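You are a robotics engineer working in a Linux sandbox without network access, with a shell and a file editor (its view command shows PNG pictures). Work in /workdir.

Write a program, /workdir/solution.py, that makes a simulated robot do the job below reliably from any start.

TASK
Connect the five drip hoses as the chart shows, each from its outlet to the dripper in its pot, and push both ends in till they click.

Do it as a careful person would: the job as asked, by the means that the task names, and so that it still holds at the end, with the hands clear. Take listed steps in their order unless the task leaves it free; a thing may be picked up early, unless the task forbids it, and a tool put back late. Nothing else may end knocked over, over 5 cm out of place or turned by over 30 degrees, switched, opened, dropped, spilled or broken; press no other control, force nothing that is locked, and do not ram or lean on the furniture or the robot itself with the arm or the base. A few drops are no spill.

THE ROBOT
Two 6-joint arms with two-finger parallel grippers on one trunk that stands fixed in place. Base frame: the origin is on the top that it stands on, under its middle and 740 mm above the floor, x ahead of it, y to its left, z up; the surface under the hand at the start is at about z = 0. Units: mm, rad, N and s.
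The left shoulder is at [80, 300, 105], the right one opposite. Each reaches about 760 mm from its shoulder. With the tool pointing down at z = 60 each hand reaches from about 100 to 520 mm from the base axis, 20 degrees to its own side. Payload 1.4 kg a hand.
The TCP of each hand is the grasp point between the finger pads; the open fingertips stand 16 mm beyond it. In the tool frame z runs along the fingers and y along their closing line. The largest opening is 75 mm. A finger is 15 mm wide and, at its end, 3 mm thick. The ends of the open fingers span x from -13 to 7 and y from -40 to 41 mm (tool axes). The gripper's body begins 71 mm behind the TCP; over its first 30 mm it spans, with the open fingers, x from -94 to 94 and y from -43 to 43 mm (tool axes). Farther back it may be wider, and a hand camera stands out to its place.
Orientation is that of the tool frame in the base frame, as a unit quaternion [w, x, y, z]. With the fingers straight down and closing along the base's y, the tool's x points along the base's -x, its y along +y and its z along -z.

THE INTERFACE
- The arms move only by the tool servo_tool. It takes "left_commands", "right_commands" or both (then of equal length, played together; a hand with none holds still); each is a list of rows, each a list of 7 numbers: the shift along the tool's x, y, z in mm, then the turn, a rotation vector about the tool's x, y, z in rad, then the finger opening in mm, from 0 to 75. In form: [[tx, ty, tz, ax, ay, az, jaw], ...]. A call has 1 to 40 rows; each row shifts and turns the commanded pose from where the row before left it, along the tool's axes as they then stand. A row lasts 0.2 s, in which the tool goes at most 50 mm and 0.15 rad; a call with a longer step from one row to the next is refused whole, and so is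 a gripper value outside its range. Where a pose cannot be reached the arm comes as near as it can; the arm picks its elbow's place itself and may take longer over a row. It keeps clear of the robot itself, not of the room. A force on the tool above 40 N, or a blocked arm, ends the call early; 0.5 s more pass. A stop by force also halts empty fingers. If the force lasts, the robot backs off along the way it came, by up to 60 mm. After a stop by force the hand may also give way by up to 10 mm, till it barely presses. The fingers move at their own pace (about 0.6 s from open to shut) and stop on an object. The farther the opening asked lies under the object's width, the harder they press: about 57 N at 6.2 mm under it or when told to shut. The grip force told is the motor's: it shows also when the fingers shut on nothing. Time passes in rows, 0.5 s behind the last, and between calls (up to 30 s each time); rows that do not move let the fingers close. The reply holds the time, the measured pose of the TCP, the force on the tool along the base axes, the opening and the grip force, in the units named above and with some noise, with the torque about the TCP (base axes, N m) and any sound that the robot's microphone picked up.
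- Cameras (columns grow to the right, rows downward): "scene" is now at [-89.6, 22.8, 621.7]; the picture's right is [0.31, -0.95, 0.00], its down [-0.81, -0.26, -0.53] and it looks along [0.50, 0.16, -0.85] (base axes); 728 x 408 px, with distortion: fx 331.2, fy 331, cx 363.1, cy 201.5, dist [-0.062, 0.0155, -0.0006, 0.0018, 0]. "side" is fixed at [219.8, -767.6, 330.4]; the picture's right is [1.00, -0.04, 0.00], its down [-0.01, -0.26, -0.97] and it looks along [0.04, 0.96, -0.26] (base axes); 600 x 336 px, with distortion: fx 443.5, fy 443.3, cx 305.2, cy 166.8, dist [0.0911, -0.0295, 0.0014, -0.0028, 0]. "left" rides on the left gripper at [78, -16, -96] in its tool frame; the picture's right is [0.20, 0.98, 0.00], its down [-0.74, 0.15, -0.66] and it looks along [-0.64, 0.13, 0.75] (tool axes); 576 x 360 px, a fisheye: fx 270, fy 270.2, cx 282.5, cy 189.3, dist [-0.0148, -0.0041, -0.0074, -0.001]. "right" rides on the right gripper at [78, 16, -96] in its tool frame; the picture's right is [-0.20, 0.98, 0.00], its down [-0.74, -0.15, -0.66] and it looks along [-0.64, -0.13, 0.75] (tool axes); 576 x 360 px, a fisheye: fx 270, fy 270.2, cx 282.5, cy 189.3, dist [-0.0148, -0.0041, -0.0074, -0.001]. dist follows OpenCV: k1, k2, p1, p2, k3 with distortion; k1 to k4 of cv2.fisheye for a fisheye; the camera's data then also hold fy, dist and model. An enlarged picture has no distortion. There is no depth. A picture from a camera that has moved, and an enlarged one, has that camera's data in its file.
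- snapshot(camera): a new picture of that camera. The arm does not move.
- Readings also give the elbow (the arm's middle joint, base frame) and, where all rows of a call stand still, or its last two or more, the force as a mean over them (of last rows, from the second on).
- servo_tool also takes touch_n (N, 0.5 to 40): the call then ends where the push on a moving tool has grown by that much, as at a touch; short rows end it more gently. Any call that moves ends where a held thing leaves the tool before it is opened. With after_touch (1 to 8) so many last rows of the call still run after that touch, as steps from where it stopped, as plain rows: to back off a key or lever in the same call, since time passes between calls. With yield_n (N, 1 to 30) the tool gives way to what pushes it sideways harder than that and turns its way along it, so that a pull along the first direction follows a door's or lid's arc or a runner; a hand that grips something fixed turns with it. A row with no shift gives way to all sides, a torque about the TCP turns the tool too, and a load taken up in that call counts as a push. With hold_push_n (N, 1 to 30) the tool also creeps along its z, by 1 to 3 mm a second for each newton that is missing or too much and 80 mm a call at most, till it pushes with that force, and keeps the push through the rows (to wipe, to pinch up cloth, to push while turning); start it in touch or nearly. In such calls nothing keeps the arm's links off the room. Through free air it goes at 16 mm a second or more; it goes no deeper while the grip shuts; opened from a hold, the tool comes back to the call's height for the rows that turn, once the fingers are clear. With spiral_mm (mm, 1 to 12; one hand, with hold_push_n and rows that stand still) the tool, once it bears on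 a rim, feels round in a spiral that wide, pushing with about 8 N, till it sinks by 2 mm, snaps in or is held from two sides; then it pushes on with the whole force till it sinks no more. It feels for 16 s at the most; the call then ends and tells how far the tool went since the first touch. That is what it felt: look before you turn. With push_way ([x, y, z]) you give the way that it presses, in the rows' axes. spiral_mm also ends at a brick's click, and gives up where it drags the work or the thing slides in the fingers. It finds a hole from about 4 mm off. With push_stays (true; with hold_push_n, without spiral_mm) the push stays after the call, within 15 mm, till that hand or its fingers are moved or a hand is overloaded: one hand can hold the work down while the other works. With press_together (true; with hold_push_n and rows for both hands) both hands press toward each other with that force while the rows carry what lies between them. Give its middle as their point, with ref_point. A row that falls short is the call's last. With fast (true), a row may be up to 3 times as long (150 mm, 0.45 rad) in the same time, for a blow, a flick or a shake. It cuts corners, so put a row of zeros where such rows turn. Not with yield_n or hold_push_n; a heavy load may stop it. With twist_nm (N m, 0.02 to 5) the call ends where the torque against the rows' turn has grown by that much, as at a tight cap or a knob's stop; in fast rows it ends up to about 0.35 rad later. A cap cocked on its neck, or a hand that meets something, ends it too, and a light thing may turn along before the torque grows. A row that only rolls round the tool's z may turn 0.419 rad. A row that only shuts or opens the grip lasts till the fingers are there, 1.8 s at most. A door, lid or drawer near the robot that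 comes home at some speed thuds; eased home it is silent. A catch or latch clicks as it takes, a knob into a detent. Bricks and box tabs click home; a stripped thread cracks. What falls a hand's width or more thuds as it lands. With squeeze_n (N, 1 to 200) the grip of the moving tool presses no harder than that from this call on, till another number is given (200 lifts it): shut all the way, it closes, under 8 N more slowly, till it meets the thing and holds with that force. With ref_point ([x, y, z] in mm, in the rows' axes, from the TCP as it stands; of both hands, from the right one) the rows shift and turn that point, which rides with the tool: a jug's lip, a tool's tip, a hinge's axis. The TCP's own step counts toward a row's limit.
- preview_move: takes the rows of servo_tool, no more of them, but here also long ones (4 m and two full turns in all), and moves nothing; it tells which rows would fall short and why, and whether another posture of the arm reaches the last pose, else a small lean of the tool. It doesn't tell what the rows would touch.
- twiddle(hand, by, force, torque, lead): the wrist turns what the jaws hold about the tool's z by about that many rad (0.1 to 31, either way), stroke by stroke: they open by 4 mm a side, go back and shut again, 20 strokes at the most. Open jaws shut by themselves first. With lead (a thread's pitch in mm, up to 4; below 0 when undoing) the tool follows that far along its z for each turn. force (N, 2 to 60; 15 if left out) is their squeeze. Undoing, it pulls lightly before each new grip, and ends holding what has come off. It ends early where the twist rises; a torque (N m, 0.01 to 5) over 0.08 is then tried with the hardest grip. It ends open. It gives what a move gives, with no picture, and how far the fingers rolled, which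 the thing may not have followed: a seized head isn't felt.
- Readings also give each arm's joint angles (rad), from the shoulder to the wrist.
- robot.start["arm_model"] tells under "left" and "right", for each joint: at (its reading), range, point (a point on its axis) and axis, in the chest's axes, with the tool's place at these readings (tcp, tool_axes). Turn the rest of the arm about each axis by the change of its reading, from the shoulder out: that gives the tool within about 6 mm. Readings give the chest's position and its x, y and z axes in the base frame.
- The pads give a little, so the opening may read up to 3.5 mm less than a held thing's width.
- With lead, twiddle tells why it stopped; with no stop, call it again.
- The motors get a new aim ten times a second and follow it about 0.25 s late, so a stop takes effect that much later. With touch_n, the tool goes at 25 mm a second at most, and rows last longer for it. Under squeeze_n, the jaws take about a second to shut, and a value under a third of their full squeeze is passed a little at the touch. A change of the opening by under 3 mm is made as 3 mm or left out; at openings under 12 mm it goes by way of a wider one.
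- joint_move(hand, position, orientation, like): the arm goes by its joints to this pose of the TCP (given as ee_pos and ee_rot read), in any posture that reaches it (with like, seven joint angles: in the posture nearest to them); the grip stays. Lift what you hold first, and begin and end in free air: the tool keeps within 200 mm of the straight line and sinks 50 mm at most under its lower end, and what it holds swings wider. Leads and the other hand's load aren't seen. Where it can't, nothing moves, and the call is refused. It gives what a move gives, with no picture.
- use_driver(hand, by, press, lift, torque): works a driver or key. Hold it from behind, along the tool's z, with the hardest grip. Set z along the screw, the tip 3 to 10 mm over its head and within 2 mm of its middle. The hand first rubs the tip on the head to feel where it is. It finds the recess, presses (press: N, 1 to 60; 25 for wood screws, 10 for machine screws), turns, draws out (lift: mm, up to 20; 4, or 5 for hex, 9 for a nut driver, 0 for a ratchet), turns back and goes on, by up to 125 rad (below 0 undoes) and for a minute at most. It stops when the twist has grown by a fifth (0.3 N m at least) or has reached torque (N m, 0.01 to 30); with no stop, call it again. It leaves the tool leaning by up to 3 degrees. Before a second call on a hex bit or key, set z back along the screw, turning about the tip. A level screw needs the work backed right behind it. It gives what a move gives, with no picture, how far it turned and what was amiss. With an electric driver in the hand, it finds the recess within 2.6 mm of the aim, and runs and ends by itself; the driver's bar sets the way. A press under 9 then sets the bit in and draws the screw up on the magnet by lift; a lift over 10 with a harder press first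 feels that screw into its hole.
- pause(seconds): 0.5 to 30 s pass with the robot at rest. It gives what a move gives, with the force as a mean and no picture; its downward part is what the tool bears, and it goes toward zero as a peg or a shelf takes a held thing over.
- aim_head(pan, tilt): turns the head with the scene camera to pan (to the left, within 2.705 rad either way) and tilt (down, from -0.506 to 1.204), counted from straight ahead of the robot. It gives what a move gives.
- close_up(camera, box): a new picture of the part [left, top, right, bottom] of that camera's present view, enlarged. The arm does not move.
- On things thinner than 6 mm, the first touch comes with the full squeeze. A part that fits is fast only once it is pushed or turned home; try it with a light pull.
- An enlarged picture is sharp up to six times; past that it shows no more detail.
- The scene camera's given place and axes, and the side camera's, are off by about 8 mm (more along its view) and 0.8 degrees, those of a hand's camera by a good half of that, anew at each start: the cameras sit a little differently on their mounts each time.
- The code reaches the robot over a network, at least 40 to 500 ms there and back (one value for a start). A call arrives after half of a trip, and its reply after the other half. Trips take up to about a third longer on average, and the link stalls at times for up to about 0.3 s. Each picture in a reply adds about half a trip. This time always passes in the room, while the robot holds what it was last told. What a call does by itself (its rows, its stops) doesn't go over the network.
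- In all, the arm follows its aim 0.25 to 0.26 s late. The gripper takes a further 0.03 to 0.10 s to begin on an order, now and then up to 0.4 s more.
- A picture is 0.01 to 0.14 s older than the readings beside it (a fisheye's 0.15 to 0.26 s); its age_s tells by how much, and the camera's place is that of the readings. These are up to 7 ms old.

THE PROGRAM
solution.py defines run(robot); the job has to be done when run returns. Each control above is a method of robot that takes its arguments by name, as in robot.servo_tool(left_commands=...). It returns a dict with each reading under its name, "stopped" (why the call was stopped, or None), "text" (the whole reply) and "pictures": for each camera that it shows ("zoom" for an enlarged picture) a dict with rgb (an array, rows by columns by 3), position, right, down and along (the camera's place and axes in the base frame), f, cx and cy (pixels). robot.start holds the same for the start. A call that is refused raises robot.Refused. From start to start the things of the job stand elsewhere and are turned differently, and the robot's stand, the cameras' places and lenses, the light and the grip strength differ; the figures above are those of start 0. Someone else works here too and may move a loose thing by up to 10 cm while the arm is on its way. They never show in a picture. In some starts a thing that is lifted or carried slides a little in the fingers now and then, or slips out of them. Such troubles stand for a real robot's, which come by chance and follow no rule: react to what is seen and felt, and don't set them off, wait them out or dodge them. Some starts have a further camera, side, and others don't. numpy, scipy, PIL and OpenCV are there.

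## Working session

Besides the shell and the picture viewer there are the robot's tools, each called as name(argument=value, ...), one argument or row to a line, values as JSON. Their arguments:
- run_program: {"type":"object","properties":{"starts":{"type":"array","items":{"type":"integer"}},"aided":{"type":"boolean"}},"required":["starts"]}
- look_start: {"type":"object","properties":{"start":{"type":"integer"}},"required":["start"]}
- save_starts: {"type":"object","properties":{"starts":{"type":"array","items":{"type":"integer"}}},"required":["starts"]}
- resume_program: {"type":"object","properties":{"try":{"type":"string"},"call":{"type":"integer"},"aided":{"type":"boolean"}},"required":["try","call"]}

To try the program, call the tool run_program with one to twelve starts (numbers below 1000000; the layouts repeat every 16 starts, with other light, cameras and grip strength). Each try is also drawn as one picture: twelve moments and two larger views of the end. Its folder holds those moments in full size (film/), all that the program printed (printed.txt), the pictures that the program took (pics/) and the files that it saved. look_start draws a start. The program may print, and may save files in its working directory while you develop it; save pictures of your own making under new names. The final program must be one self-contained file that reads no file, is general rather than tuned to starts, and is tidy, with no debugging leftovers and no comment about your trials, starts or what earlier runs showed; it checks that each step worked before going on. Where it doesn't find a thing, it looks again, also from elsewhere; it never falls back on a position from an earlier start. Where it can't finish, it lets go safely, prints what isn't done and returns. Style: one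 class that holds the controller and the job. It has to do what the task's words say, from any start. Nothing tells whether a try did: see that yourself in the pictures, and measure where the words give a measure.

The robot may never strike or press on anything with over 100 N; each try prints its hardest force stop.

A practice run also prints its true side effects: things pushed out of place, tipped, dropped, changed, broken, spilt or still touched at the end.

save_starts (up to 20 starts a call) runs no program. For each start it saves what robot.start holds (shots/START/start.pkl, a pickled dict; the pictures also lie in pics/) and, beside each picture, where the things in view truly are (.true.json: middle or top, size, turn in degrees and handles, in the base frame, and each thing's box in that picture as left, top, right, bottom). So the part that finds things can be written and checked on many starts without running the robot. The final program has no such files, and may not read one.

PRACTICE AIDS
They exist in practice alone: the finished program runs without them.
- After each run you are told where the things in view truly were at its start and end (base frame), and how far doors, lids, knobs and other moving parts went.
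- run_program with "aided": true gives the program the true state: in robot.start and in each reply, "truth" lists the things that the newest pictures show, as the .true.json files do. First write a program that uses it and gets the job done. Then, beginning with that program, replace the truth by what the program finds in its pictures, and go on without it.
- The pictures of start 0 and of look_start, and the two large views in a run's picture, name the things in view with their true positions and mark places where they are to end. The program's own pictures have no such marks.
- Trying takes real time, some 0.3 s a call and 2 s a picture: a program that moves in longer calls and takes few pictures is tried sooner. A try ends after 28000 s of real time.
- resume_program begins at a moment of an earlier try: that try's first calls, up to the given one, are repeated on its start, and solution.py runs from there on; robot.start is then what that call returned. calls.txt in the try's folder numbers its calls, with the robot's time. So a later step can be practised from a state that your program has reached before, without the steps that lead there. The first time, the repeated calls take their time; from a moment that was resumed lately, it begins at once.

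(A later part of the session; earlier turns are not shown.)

View /workdir/tmp/a.png

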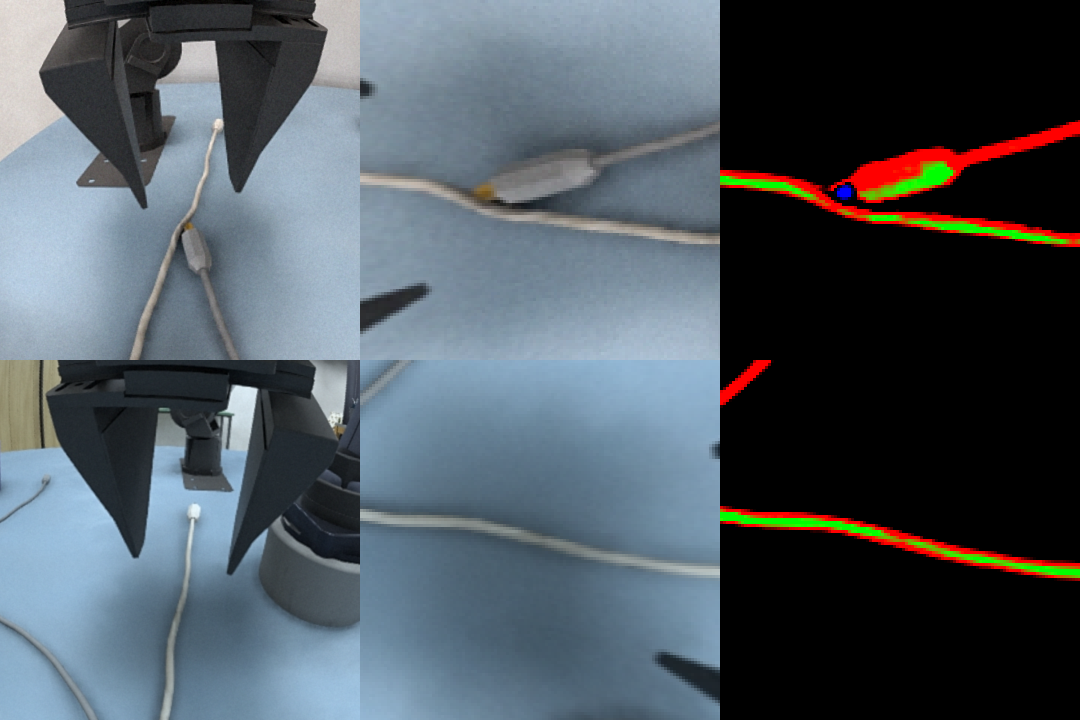

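```bash
cd /workdir && ls && wc -l src/*.py && cat dev/mk.sh && cat tmp/sub.py && cat src/5_motion.py
```

```text
__pycache__
dev
pics
runs
shots
solution.py
src
src_031
src_042
src_046
src_052
src_055
src_058
start0
tmp
  145 src/1_core.py
  240 src/2_vision.py
  165 src/3_hoses.py
   80 src/4_outlines.py
  595 src/5_motion.py
  628 src/6_job.py
 1853 total
#!/bin/bash
cd /workdir; if [ $# -gt 0 ]; then cat src/*.py dev/dbg.py "$@" > solution.py; else cat src/*.py | grep -v '#D$' > solution.py; fi; python3 -m py_compile solution.py
def sub(f,a,b,n=1):
    s=open(f).read(); assert s.count(a)>=1,(f,a); assert n==0 or s.count(a)==n,(s.count(a),a); open(f,'w').write(s.replace(a,b))
C='/workdir/src/1_core.py'; V='/workdir/src/2_vision.py'; M='/workdir/src/5_motion.py'; J='/workdir/src/6_job.py'; H='/workdir/src/3_hoses.py'; O='/workdir/src/4_outlines.py'
# Poses over the table that show the digits and icons: back from and beside the middle outlet,
# height, and the hand's heading and angle in degrees.
CALIBRATION_POSES = [(60, 230, 160, 0, 20), (120, 90, 110, 20, 50), (60, -70, 110, 10, 50),
                     (160, -70, 130, -50, 20), (180, -10, 170, -50, 60), (130, 50, 150, -70, 50),
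                     (120, 100, 130, -140, -10)]
# Poses from which a hand camera searches its side of the table: x, y and the heading in degrees.
SEARCH_POSES = [(250, 360, 10), (240, 370, -80), (220, 170, -30), (260, 150, -140)]
# The pushes that are tried in turn: the force, and the lean backward and sideways in degrees.
PUSHES = [(16, 1, 0), (28, 2, 0), (30, 4.5, 0), (30, 7, 0), (32, 3, 0), (33, 0, 0), (34, -2.5, 0),
          (35, 0, 3), (35, 3.5, 3), (35, 7, 3), (35, 9.5, 0), (35, 6, -3), (35, 2.5, -3), (35, -1, -3),
          (42, 1.5, 0), (42, 4, 0), (42, -1.5, 0), (42, 7, 0), (48, 3.5, 0), (48, 0.5, 0)]
PARKED = np.array([-0.35, -0.55, 1.25, 1.35, np.pi / 2, 0.0])     # upright, out of the head's view
# The fingers' angles to a connector's pin: two to move it, one to set it in, and one to push it.
SQUARE, PAST_SQUARE, LEAN, STEEP = 90 * DEG, 112 * DEG, 62 * DEG, 28 * DEG
GRASP = np.array([0.5, 0.0, 13.5])        # a held connector's middle, in the tool's axes
JAW, WIDE_JAW = 24.0, 44.0                # the openings to go round a connector, and to look past it
NARROW_JAW = 15.5                         # the opening to get in between it and its neighbours
PINCH = 2.0                               # the opening that holds a hose without crushing it
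HOVER = 42.0                              # how high over a thing the hand takes its last look
TETHER = 310.0                            # how far from its plugged end a hose's free end may be laid
LEAST_LEEWAY = (2, -1, -4, -7, -10)       # the room a hand must have, for ever more daring tries
SIDE_ROOM = 500.0                         # the arms stay within this y
LOOP_Z = 240.0                            # how high a plugged hose may loop
# How far a hand may be drawn toward the robot and up, on its way to or from a pose.
RETREATS = [(0, 70), (60, 50), (0, 150), (70, 140), (130, 90), (40, 240), (140, 200)]


def arm_shape(arm, q, jaw):
    """Balls (x, y, z, radius) that stand for the fingers, gripper, camera, wrist and forearm."""
    place, axes, joints, directions = truly(arm, q)
    finger = [(7, 3, 16), (-7, 3, 16), (7, 7, -5), (-23, 7, 0), (-39, 11, -15), (-54, 14, -25),
              (-68, 17, -34), (-84, 19, -39), (-100, 20, -44), (7, 15, -35), (7, 22, -62),
              (-47, 2, -20), (-61, 3, -30), (-76, 4, -37), (-92, 4, -42)]
    hand = [(x, side * (jaw / 2 + y), z, 0) for x, y, z in finger for side in (-1, 1)]
    hand += [(x, y, -75, 0) for x in (-94, -44, 7) for y in (-43, 0, 43)]
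    hand = np.array(hand + [(*arm.eye + (7, 0, -12), 18), (40, 0, -120, 8), (-44, 0, -110, 32)], float)
    hand[:, :3] = place + hand[:, :3] @ axes.T
    wrist = [joints[4] + directions[4] * arm.side * out for out in (0, 45, 90)]
    forearm = np.linspace(joints[3], joints[2], 4)
    return np.vstack([hand, np.column_stack([[*wrist, *forearm], np.full(7, 33.0)])])


def retreats(arm, q):
    """The readings q, and those with the hand drawn back from there, turned as little as can be.

    A hand that holds a hose would drag it about, so it only rises, and the less the shorter that is.
    """
    place, axes = forward(arm, q)[:2]
    places = [place + (-back, 0, up) for back, up in RETREATS
              if not arm.held or (back == 0 and up < arm.held.run / 2.5)]
    poses = [np.clip(inverse(arm, place, axes), *(arm.limits + (0.05, -0.05)).T) for place in places
             if length((place + axes @ WRIST_IN_TOOL - arm.base) * FLAT) > 110]
    return [q] + [pose for pose in poses if joint_room(arm, pose) > 0.04]


def gap_to_bar(balls, first, last, radius):
    """How far the nearest of these balls is from a round bar between two points."""
    points, bar = balls[:, :3] - first, np.subtract(last, first)
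    feet = np.outer(np.clip(points @ bar / (bar @ bar), 0, 1), bar)
    return (length(points - feet) - balls[:, 3]).min() - radius


def row_between(first, last, jaw):
    """The row of servo_tool that leads from one pose of the tool to another."""
    (start, axes), (end, turned) = first, last
    return [*((end - start) @ axes).tolist(), *turn_vector(axes.T @ turned).tolist(), jaw]


def new_socket(name, height, pot=None):
    """An outlet or dripper: `taken` while a connector stands in it, `plugged` once that has clicked."""
    return Bag(name=name, height=height, pot=pot, place=None, taken=False, plugged=False, failed=[])


def new_hose(colour, sockets):
    return Bag(colour=colour, sockets=sockets,
               ends=[], pieces=[], rank=0,             # what was last seen of it on the table
               snag=None, is_clear=False,              # where it runs under the manifold, if it may
               misses=[], laid=[],                     # where it was missed, and where it was laid
               draws=0, lifts=0, setbacks=0)


def unplugged(hose):
    return [socket for socket in hose.sockets if not socket.plugged]


def fixed_ends(hose):
    return [socket.place for socket in hose.sockets if socket.plugged]


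def lies_near(hose, place, radius):
    return any(piece.score > SURE and length(piece.middle - place) < radius for piece in hose.pieces)


def movable(hoses, daring):
    """The hoses with a loose end that haven't been moved about too often, the least trouble first."""
    loose = [hose for hose in hoses if len(hose.laid) < 4 + 2 * daring
             and not any(socket.taken for socket in unplugged(hose))]
    return sorted(loose, key=lambda hose: hose.setbacks + len(unplugged(hose)) / 3)


def misses(hose, thing, angle):
    """How often taking the hose at this place has gone wrong: for plugging (LEAN), or else for moving."""
    return sum(length(thing.middle - place) < 15 and (angle == LEAN) == (tried == LEAN)
               for place, tried in hose.misses)


class DripHoseJob:
    """The controller of both arms, and the job.  A step that fails raises RuntimeError."""

    def __init__(self, robot):
        self.robot = robot
        self.reply = robot.start
        self.head = Bag(name="scene", mount=np.zeros(6))
        self.arms = [self.new_arm("left", 1), self.new_arm("right", -1)]
        self.clicks = 0
        self.catches = []                              # the places where an arm was held back
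        self.white = None
        self.manifold = None
        self.chart_x = None
        self.pots = {}
        self.outlets = [new_socket(f"outlet {number}", OUTLET_HEIGHT) for number in range(1, 6)]
        self.hoses = []
        self.grid = self.maps = None

    def new_arm(self, name, side):
        start = self.robot.start
        model = start["arm_model"][name]
        arm = Bag(name=name, side=side, base=np.add(model["point"][0], start["chest position"]),
                  limits=np.array(model["range"])[JOINTS], jaw=75.0, parked=False, held=None, way_out=[],
                  stay=None,                           # its shape while it stays to hold the manifold
                  is_astray=False,                     # whether a row fell short since the command was set
                  shift=np.zeros(3), bias=np.zeros(6), sag=np.zeros(6), mount=np.zeros(6))
        arm.command, arm.view = self.joints(arm), view_of(start["pictures"][name])
        place, axes = self.pose(arm)
        arm.eye, arm.gaze = (arm.view.place - place) @ axes, axes.T @ arm.view.axes
        return arm

    def sockets(self):
        return [socket for hose in self.hoses for socket in hose.sockets]

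    # ------------------------------------------------------------------ moving

    def joints(self, arm):
        """The joint angles as the motors read them."""
        axes = Rotation.from_quat(np.roll(self.reply[arm.name + "_ee_rot"], -1)).as_matrix()
        q = inverse(arm, np.array(self.reply[arm.name + "_ee_pos"]), axes)
        return q if np.isfinite(q).all() else np.array(self.reply[arm.name + "_joint angles"])[JOINTS]

    def opening(self, arm):
        return self.reply[arm.name + "_grip_width"]

    def pose(self, arm, q=None):
        """The tool's true place and axes, now or at these readings."""
        return truly(arm, self.joints(arm) if q is None else q)[:2]

    @staticmethod
    def solve(arm, point, axes, at=np.zeros(3)):
        """The readings at which the tool's point `at` is truly at `point`, with these axes."""
        q = inverse(arm, point - axes @ at - arm.shift, axes)
        return q - joint_error(arm, q) if np.isfinite(q).all() else q

    def command(self, arm, path, jaw=None, pace=1.0, rest=0, may_stop=False):
        """Leads the joints' command through the angles of `path`."""
        if min(joint_room(arm, q) for q in path) < -0.02:
            raise RuntimeError("a pose is out of reach")
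        arm.jaw, arm.parked = float(arm.jaw if jaw is None else jaw), False
        rows = []
        for goal in np.clip(path, *(arm.limits + (0.004, -0.004)).T):
            fine = [forward(arm, q)[:2] for q in np.linspace(arm.command, goal, 5)]
            count = 4 * max(max(length(b - a) / 40, length(turn_vector(p.T @ q)) / 0.125)
                            for (a, p), (b, q) in zip(fine, fine[1:]))
            poses = [forward(arm, q)[:2] for q in np.linspace(arm.command, goal, int(count / pace) + 2)]
            rows += [row_between(*pair, arm.jaw) for pair in zip(poses, poses[1:])]
            arm.command = goal
        rows += [[0.0] * 6 + [arm.jaw]] * rest
        for first in range(0, len(rows), 40):
            self.reply = self.robot.servo_tool(**{arm.name + "_commands": rows[first:first + 40]})
            heard = str(self.reply.get("heard"))
            self.clicks += "snap" in heard or "click" in heard
            if self.reply["stopped"] or "as far as the arm can" in self.reply["text"]:
                for halted in self.arms if self.reply["stopped"] else [arm]:
                    halted.command, halted.is_astray = self.joints(halted), not self.reply["stopped"]
                if may_stop or (not self.reply["stopped"] and self.strayed(arm, path[-1]) < 15):
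                    return
                raise RuntimeError(f"the {arm.name} arm stopped: {self.reply['stopped'] or 'out of reach'}")

    def check_reach(self, arm, q):
        """Asks the robot whether it would let the arm go from here to the readings q."""
        row = row_between(forward(arm, arm.command)[:2], forward(arm, q)[:2], arm.jaw)
        if "fall short" in self.robot.preview_move(**{arm.name + "_commands": [row]})["text"]:
            raise RuntimeError(f"the {arm.name} arm does not get there")

    def follow(self, arm, path, **how):
        """Moves the joints through `path`, leading each by what its friction makes it lag."""
        if arm.is_astray or self.strayed(arm, arm.command) > 25:
            self.say('NOTE resync', self.joints(arm) - arm.command, self.strayed(arm, arm.command))  #D
            self.tie(arm, self.joints(arm))
        before = [self.joints(arm), *path[:-1]]
        self.command(arm, [q + FRICTION * np.tanh((q - last) / 0.005)
                           for q, last in zip(path, before)], **how)

    def glide(self, arm, point, axes=None, at=np.zeros(3), **how):
        """Takes the tool's point `at` straight to `point`, turning evenly to `axes`."""
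        place, now = self.pose(arm)
        start = place + now @ at
        twist = np.zeros(3) if axes is None else turn_vector(axes @ now.T)
        count = int(max(length(point - start) / 25, length(twist) / 0.08)) + 1
        self.follow(arm, [self.solve(arm, start + (point - start) * t, turn(twist * t) @ now, at)
                          for t in np.arange(1, count + 1) / count], **how)

    def travel(self, arm, goal, **how):
        """Goes by the joints to `goal`; where something holds the arm back, it returns the way it came."""
        if joint_room(arm, goal) < 0:
            raise RuntimeError("a pose is out of reach")
        way = self.route(arm, self.joints(arm), goal)
        try:
            self.follow(arm, way[1:], **how)
            off = length(self.pose(arm)[0] - self.pose(arm, goal)[0])
            self.strays.append(round(off, 1))  #D
            self.say('NOTE stray', self.joints(arm) - goal, off) if off > 12 else 0  #D
            if off > 45:
                raise RuntimeError(f"the {arm.name} arm was held back")
        except RuntimeError:
            self.catches.append(self.pose(arm)[0])
            legs = [length(np.linspace(*leg, 20) - self.joints(arm)).min() for leg in zip(way, way[1:])]
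            self.follow(arm, way[np.argmin(legs)::-1], pace=0.6)
            raise
        if off > 12:
            self.tie(arm, goal)

    def route(self, arm, start, goal):
        """The readings to go through from `start` to `goal`, so as to keep clearest of everything."""
        outs, ins = ([(self.hazard(arm, q, via), via) for via in retreats(arm, q)] for q in (start, goal))
        pairs = [(out + into, first, last) for out, first in outs for into, last in ins]
        least, way = np.inf, None
        for hazard, first, last in sorted(pairs, key=lambda pair: pair[0]):
            hazard += self.hazard(arm, first, last) if hazard < least else 0
            if hazard < least:
                least, way = hazard, [start, first, last, goal]
        return way

    def hazard(self, arm, first, last):
        """The length of the way between two readings, each mm weighed by what the arm may meet there."""
        span = length((last - first) * (350, 350, 300, 200, 150, 80))
        weights = []
        for q in np.linspace(first, last, 2 * int(span / 50) + 3)[1::2]:
            balls = arm_shape(arm, q, arm.jaw)
            tip, hard = balls[0, :3], min(self.clearance(balls), self.own_room(arm, q, balls))
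            weight = 1 + max(30 - hard, 0) ** 2 / 2 + max(20 - self.clearance(balls, wide=True), 0)
            if self.manifold:                          # plugged hoses loop anywhere behind its front
                back = self.from_manifold(balls[:, :3])[:, 1]
< truncated lines 281-359 >
...Takes the hand out of the work along its way out, as far as the joints allow."""
        place, axes = self.pose(arm)
        corners, arm.way_out = [np.zeros(3), *arm.way_out], []
        path = [self.solve(arm, place + shift, axes) for first, last in zip(corners, corners[1:])
                for shift in np.linspace(first, last, 4)[1:]]
        path = list(itertools.takewhile(lambda q: joint_room(arm, q) > 0, path))
        if path:
            self.follow(arm, path, pace=0.6)

    def park(self, arm):
        """Swings the arm out of the head's view."""
        if not arm.parked:
            if not any(self.attempt("Parking", self.travel, arm, PARKED) for _ in range(3)):
                raise RuntimeError(f"the {arm.name} arm cannot be parked")
            self.tie(arm, PARKED)
            arm.parked, arm.stay = True, None

    def from_manifold(self, points):
        """How far the points lie to the right of, behind and above the foot of its middle outlet."""
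        return (points - self.manifold.place) @ self.manifold.axes

    def room(self, arm, q, jaw, wide=False, tips=True, without=None):
        """How far the arm is from the things and from the robot itself, if it can get there."""
        if joint_room(arm, q) < -0.02:
            return -np.inf
        balls = arm_shape(arm, q, jaw)
        return min(self.clearance(balls[0 if tips else 8:], wide, without), self.own_room(arm, q, balls))

    def own_room(self, arm, q, balls):
        """How far the hand, among the arm's balls, is from the robot itself."""
        bars = [(*truly(arm, q)[2][1:3], 43),                                     # the upper arm
                ((0, 0, 0), (-75, 0, 500), 50), ((22, 0, 0), (-40, 0, 107), 66)]  # the trunk
        for x, y, _ in (other.base for other in self.arms):                       # the arms' feet
            bars += [((x, y, 0), (x, y, 109), 62), ((x - 22, y - 71, 69), (x - 22, y + 71, 69), 63)]
        gaps = [gap_to_bar(balls[:-4], *bar) for bar in bars]
        for stay in (other.stay for other in self.arms if other is not arm and other.stay is not None):
            gaps.append((length(balls[:, None, :3] - stay[:, :3]) - balls[:, 3:] - stay[:, 3]).min() - 20)
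        return min(gaps)

    def clearance(self, balls, wide=False, without=None):
        """How far these balls are from the table and what stands on it, `without` one socket's hose.

        With `wide`, the room that plants and plugged hoses take up counts too.
        """
        points, z = balls[:, :3], balls[:, 2]
        gaps = [z, SIDE_ROOM + 25 - abs(points[:, 1])]
        if self.manifold:
            along, back, _ = self.from_manifold(points).T
            slope = 0.6 * (z - DIGIT_Z) - 0.8 * (back + DIGIT_AHEAD)
            gaps.append(np.max([abs(along - 10) - 150, abs(back + 8) - 26, z - OUTLET_Z, slope], 0))
        if self.chart_x:
            gaps.append(self.chart_x - points[:, 0])
        for pot in self.pots.values():
            away = length((points - pot.middle) * FLAT)
            gaps.append(np.maximum(away - POT_RADIUS, z - (PLANT_Z if wide else RIM_Z)))
            gaps.append(np.maximum(away - 25, z - DRIPPER_Z))
        radius, height = (55, 75) if wide else (SOCKET_RADIUS, 35)
        for socket in self.sockets():
            if socket.taken and socket is not without:
                away = length((points - socket.place) * FLAT)
                gaps.append(np.maximum(away - radius, z - socket.place[2] - height))
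        return np.min(gaps - balls[:, 3])

    def bodies(self):
        """The corners of the manifold, of each pot with its plant, and of each standing connector."""
        box = [(along, back, z) for along in (-140, 140) for back, z in
               ((-34, 0), (-32, 4), (-8, OUTLET_Z), (17, OUTLET_Z), (17, 0))]
        inlet = (148, 3, 20) + (13, 9, 9) * CUBE
        ring = level(np.arange(12) * np.pi / 6)
        pot = np.vstack([ring * 36, ring * (POT_RADIUS + 2) + RIM_Z * UP, ring * 30 + PLANT_Z * UP])
        return [*(self.manifold.place + part @ self.manifold.axes.T for part in (box, inlet)),
                *(pot + other.middle * FLAT for other in self.pots.values()),
                *(socket.place + 15 * UP + (10, 10, 25) * CUBE for socket in self.sockets() if socket.taken)]

    # ------------------------------------------------------------------ looking

    def take(self, camera, box=None):
        """A picture, or a close-up of a box in it, and the arm's readings for it."""
        q = None if camera is self.head else self.joints(camera)
        if box:
            return view_of(self.robot.close_up(camera=camera.name, box=box)["pictures"]["zoom"]), q
        camera.view = view_of(self.robot.snapshot(camera=camera.name)["pictures"][camera.name])
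        return camera.view, q

    def box_round(self, camera, points):
        """The box of the camera's picture that holds all these points."""
        q = None if camera is self.head else self.joints(camera)
        pixels = project(self.corrected(camera, camera.view, q), points)
        size = np.array(camera.view.rgb.shape[1::-1])
        span = np.clip(np.ptp(pixels, axis=0), 40, size)
        corner = np.clip((pixels.min(0) + pixels.max(0) - span) / 2, 0, size - span)
        return [int(n) for n in (*corner, *corner + span)]

    def corrected(self, camera, view, q):
        """The view from where the camera truly is."""
        place, axes = view.place, view.axes
        if q is not None:
            tool, frame = self.pose(camera, q)
            place, axes = tool + frame @ camera.eye, frame @ camera.gaze
        return placed(view, place + axes @ camera.mount[:3], axes @ turn(camera.mount[3:]))

    def look(self, camera, points=None):
        """A picture from where the camera truly is; with `points`, a close-up of them."""
        box = None if points is None else self.box_round(camera, points)
        return self.corrected(camera, *self.take(camera, box))

    def aim_head(self, pan=0.0, tilt=0.88):
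        self.reply = self.robot.aim_head(pan=pan, tilt=tilt)
        return self.take(self.head)[0]

    # ------------------------------------------------------------------ getting to know the scene

    def survey(self):
        """Reads the chart, calibrates arms and cameras, and finds the sockets."""
        for arm in self.arms:
            self.command(arm, [arm.command - [0, 0.3, 0, 0, 0, 0]], pace=0.6)
            self.park(arm)
        for pan, tilt in ((0.0, 0.88), (0.0, 0.7), (0.2, 0.8), (-0.2, 0.8)):
            whole = self.aim_head(pan, tilt)
            corners = [(x, y, DIGIT_Z) for x in (290, 490) for y in (-250, 250)]
            front = self.take(self.head, self.box_round(self.head, corners))[0]
            digits = digit_row(front)
            if digits is None:
                continue
            corners = digits[2] + [(x, y, z) for x, z in ((180, 90), (280, 320)) for y in (-240, 170)]
            back = self.take(self.head, self.box_round(self.head, corners))[0]
            chart = read_chart(back)
            if chart:
                break
        else:
            raise RuntimeError("the manifold or the chart was not found")
        self.white = white_of(whole.rgb)
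        self.place_manifold(digits)
        self.calibrate(digits, front, back)
        self.aim_head()
        self.find_pots(list(POT_HUES))
        for outlet, (colour, pot) in zip(self.outlets, chart):
            self.hoses.append(new_hose(colour, [outlet, self.pots[pot].dripper]))

    def place_manifold(self, digits):
        """Places the manifold and its outlets by its five digits."""
        along = unit((digits[4] - digits[0]) * FLAT)
        back = np.cross(UP, along)
        self.manifold = Bag(place=digits.mean(0) * FLAT + DIGIT_AHEAD * back,
                            axes=np.column_stack([along, back, UP]))
        for i, outlet in enumerate(self.outlets):
            outlet.place = self.manifold.place + PITCH * (i - 2) * along + OUTLET_Z * UP

    def find_manifold(self):
        """Looks with the head whether the manifold has been moved, as far as its digits show."""
        for reach in ((110, 220, 0), (230, 380, 0)):
            digits = digit_row(self.look(self.head, self.manifold.place + reach * CUBE))
            if digits is not None:
                break
        self.say('digits', digits is not None and digits.mean(0) * FLAT + DIGIT_AHEAD * self.manifold.axes[:, 1] - self.manifold.place)  #D
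        if digits is not None:
            expected = [(PITCH * i, -DIGIT_AHEAD, DIGIT_Z) for i in (-2, 2)]
            if length(self.from_manifold(digits[[0, 4]]) - expected).max() > 9:
                self.place_manifold(digits)

    def find_pots(self, names):
        """Looks with the head for these pots, first where they last stood, and for their drippers."""
        row = self.manifold.place + (50, 0, RIM_Z)
        views = []
        for name in names:
            seen, near = 0, []
            if name in self.pots:
                near = [self.look(self.head, self.pots[name].middle + (110, 130, 0) * CUBE)]
                rim, seen = find_pot(near, self.white, name, self.pots[name].middle, 110)
            if seen < 0.45:
                near = views = views or [self.look(self.head, row + (0, y, 0) + (130, 190, 0) * CUBE)
                                         for y in (-270, 0, 270)]
                rim, seen = find_pot(views, self.white, name, row, (230, 500))
            if seen < 0.25:
                raise RuntimeError(f"the {name} pot was not found")
            if name not in self.pots:
                self.pots[name] = Bag(middle=rim, dripper=new_socket(f"the {name} pot", DRIPPER_HEIGHT, name))
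                self.pots[name].dripper.place = rim * FLAT + DRIPPER_Z * UP
            pot = self.pots[name]
            guess = (pot.dripper.place + rim - pot.middle) * FLAT + DRIPPER_Z * UP
            ring, score = max((find_ring(view, guess, 24) for view in near), key=lambda found: found[1])
            pot.middle, pot.dripper.place = rim, ring if score > 0.5 and not pot.dripper.taken else guess

    def calibrate(self, digits, *head_views):
        """Shows the digits and icons to each hand camera from several poses, and its fingertips."""
        shots = [(self.head, view, None) for view in head_views]
        fingers = []
        for arm in self.arms:
            fingers.append(self.sight_fingers(arm))
            for back, aside, height, heading, angle in CALIBRATION_POSES:
                q = inverse(arm, self.manifold.place + (-back, arm.side * aside, height),
                            plugging(arm.side * heading * DEG, angle * DEG))
                if joint_room(arm, q) > 0.05:
                    self.travel(arm, q, jaw=0, rest=1)
                    shots.append((arm, *self.take(arm)))
            self.park(arm)
        self.adjust(digits, shots, fingers)

    def sight_fingers(self, arm):
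        """The tips of the open fingers in a close-up, cleared of what lies behind them."""
        box, pictures = None, []
        for heading in arm.side * DEG * np.array([15.0, -40.0, -70.0]):
            place = arm.base * FLAT + 200 * level(heading) + 110 * UP
            self.travel(arm, inverse(arm, place, plugging(heading, 5 * DEG)), jaw=75, rest=1)
            tip = FINGER_TIP + (0, self.opening(arm) / 2, 0)
            tips = np.array([tip, tip * (1, -1, 1)])
            place, axes = self.pose(arm)
            box = box or self.box_round(arm, place + (tips * (1, 1.7, 1)) @ axes.T)
            view, q = self.take(arm, box)
            pictures.append(view.rgb)
        view.rgb = np.max(pictures, 0)
        expected, behind = (project(self.corrected(arm, view, q), place + (tips - back) @ axes.T)
                            for back in (0, (6, 0, 32)))
        found = finger_tips(view, expected, behind)
        if found is None or length(found - expected).max() > 0.25 * view.focal[0]:
            raise RuntimeError(f"the {arm.name} camera does not show the fingertips")
        return arm, view, q, tips, found

    def adjust(self, digits, shots, fingers):
        """Fits the joints' errors, the cameras' mounts and the landmarks to all the pictures."""
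        spots = [(digit_spots(view), icon_spots(view)) for _, view, _ in shots]
        icons = spots[1][1]
        names = sorted(icons, key=lambda name: -icons[name][1])
        marks = Bag(row=np.array([*digits.mean(0)[:2], azimuth_of(digits[4] - digits[0])]),
                    slip=np.zeros((5, 3)),
                    icons=np.array([on_level(shots[1][1], icons[name], 135 + 40 * i)
                                    for i, name in enumerate(names)]))
        unknowns = [(marks, "row", (20, 20, 0.05)), (marks, "slip", (0.7, 0.3, 0.3)), (marks, "icons", 40),
                    (self.head, "mount", (7, 7, 16, 0.012, 0.012, 0.012))]
        for arm in self.arms:
            unknowns += [(arm, "shift", (7, 4, 4)), (arm, "bias", np.repeat((0.014, 0.04), 3)),
                         (arm, "sag", (0, 0.002, 0.002, 0.005, 0.005, 0)),
                         (arm, "mount", (4, 4, 9, 0.008, 0.008, 0.008))]
        first = [getattr(owner, name).copy() for owner, name, _ in unknowns]
        cuts = np.cumsum([value.size for value in first])

        def landmarks(x):
            for (owner, name, spread), value, part in zip(unknowns, first, np.split(x, cuts)):
                setattr(owner, name, value + part.reshape(value.shape) * spread)
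            row = (*marks.row[:2], DIGIT_Z) + np.outer(np.arange(-2, 3) * DIGIT_PITCH, level(marks.row[2]))
            return np.vstack([row + marks.slip[:, [1, 0, 2]], marks.icons])

        def misfit(x):
            points = landmarks(x)
            errors = [project(self.corrected(*shot), points[[i for i, _ in seen]])
                      - [pixel for _, pixel in seen] for shot, seen in zip(shots, pairs) if seen]
            for arm, view, q, tips, found in fingers:
                place, axes = self.pose(arm, q)
                errors.append((project(self.corrected(arm, view, q), place + tips @ axes.T) - found) / 2)
            errors = np.concatenate(errors).ravel()
            return np.concatenate([x, errors * (1 + (errors / soft) ** 2) ** -0.3 / 0.6])

        x = np.zeros(cuts[-1])
        for gate, soft in ((None, 8.0), (9.0, 2.0), (4.0, 1.0)):
            row = landmarks(x)[:5]
            pairs = [match_digits(project(self.corrected(*shot), row), found, gate)
                     + [(5 + names.index(name), pixel) for name, pixel in named.items()]
                     for shot, (found, named) in zip(shots, spots)]
            x = least_squares(misfit, x, max_nfev=8, diff_step=None).x
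        points = landmarks(x)
        for arm in self.arms:
            if sum(i < 5 for shot, seen in zip(shots, pairs) if shot[0] is arm for i, _ in seen) < 12:
                raise RuntimeError(f"the {arm.name} arm could not be calibrated")
        self.place_manifold(points[:5])
        self.chart_x = points[5:, 0].min() - 15
```

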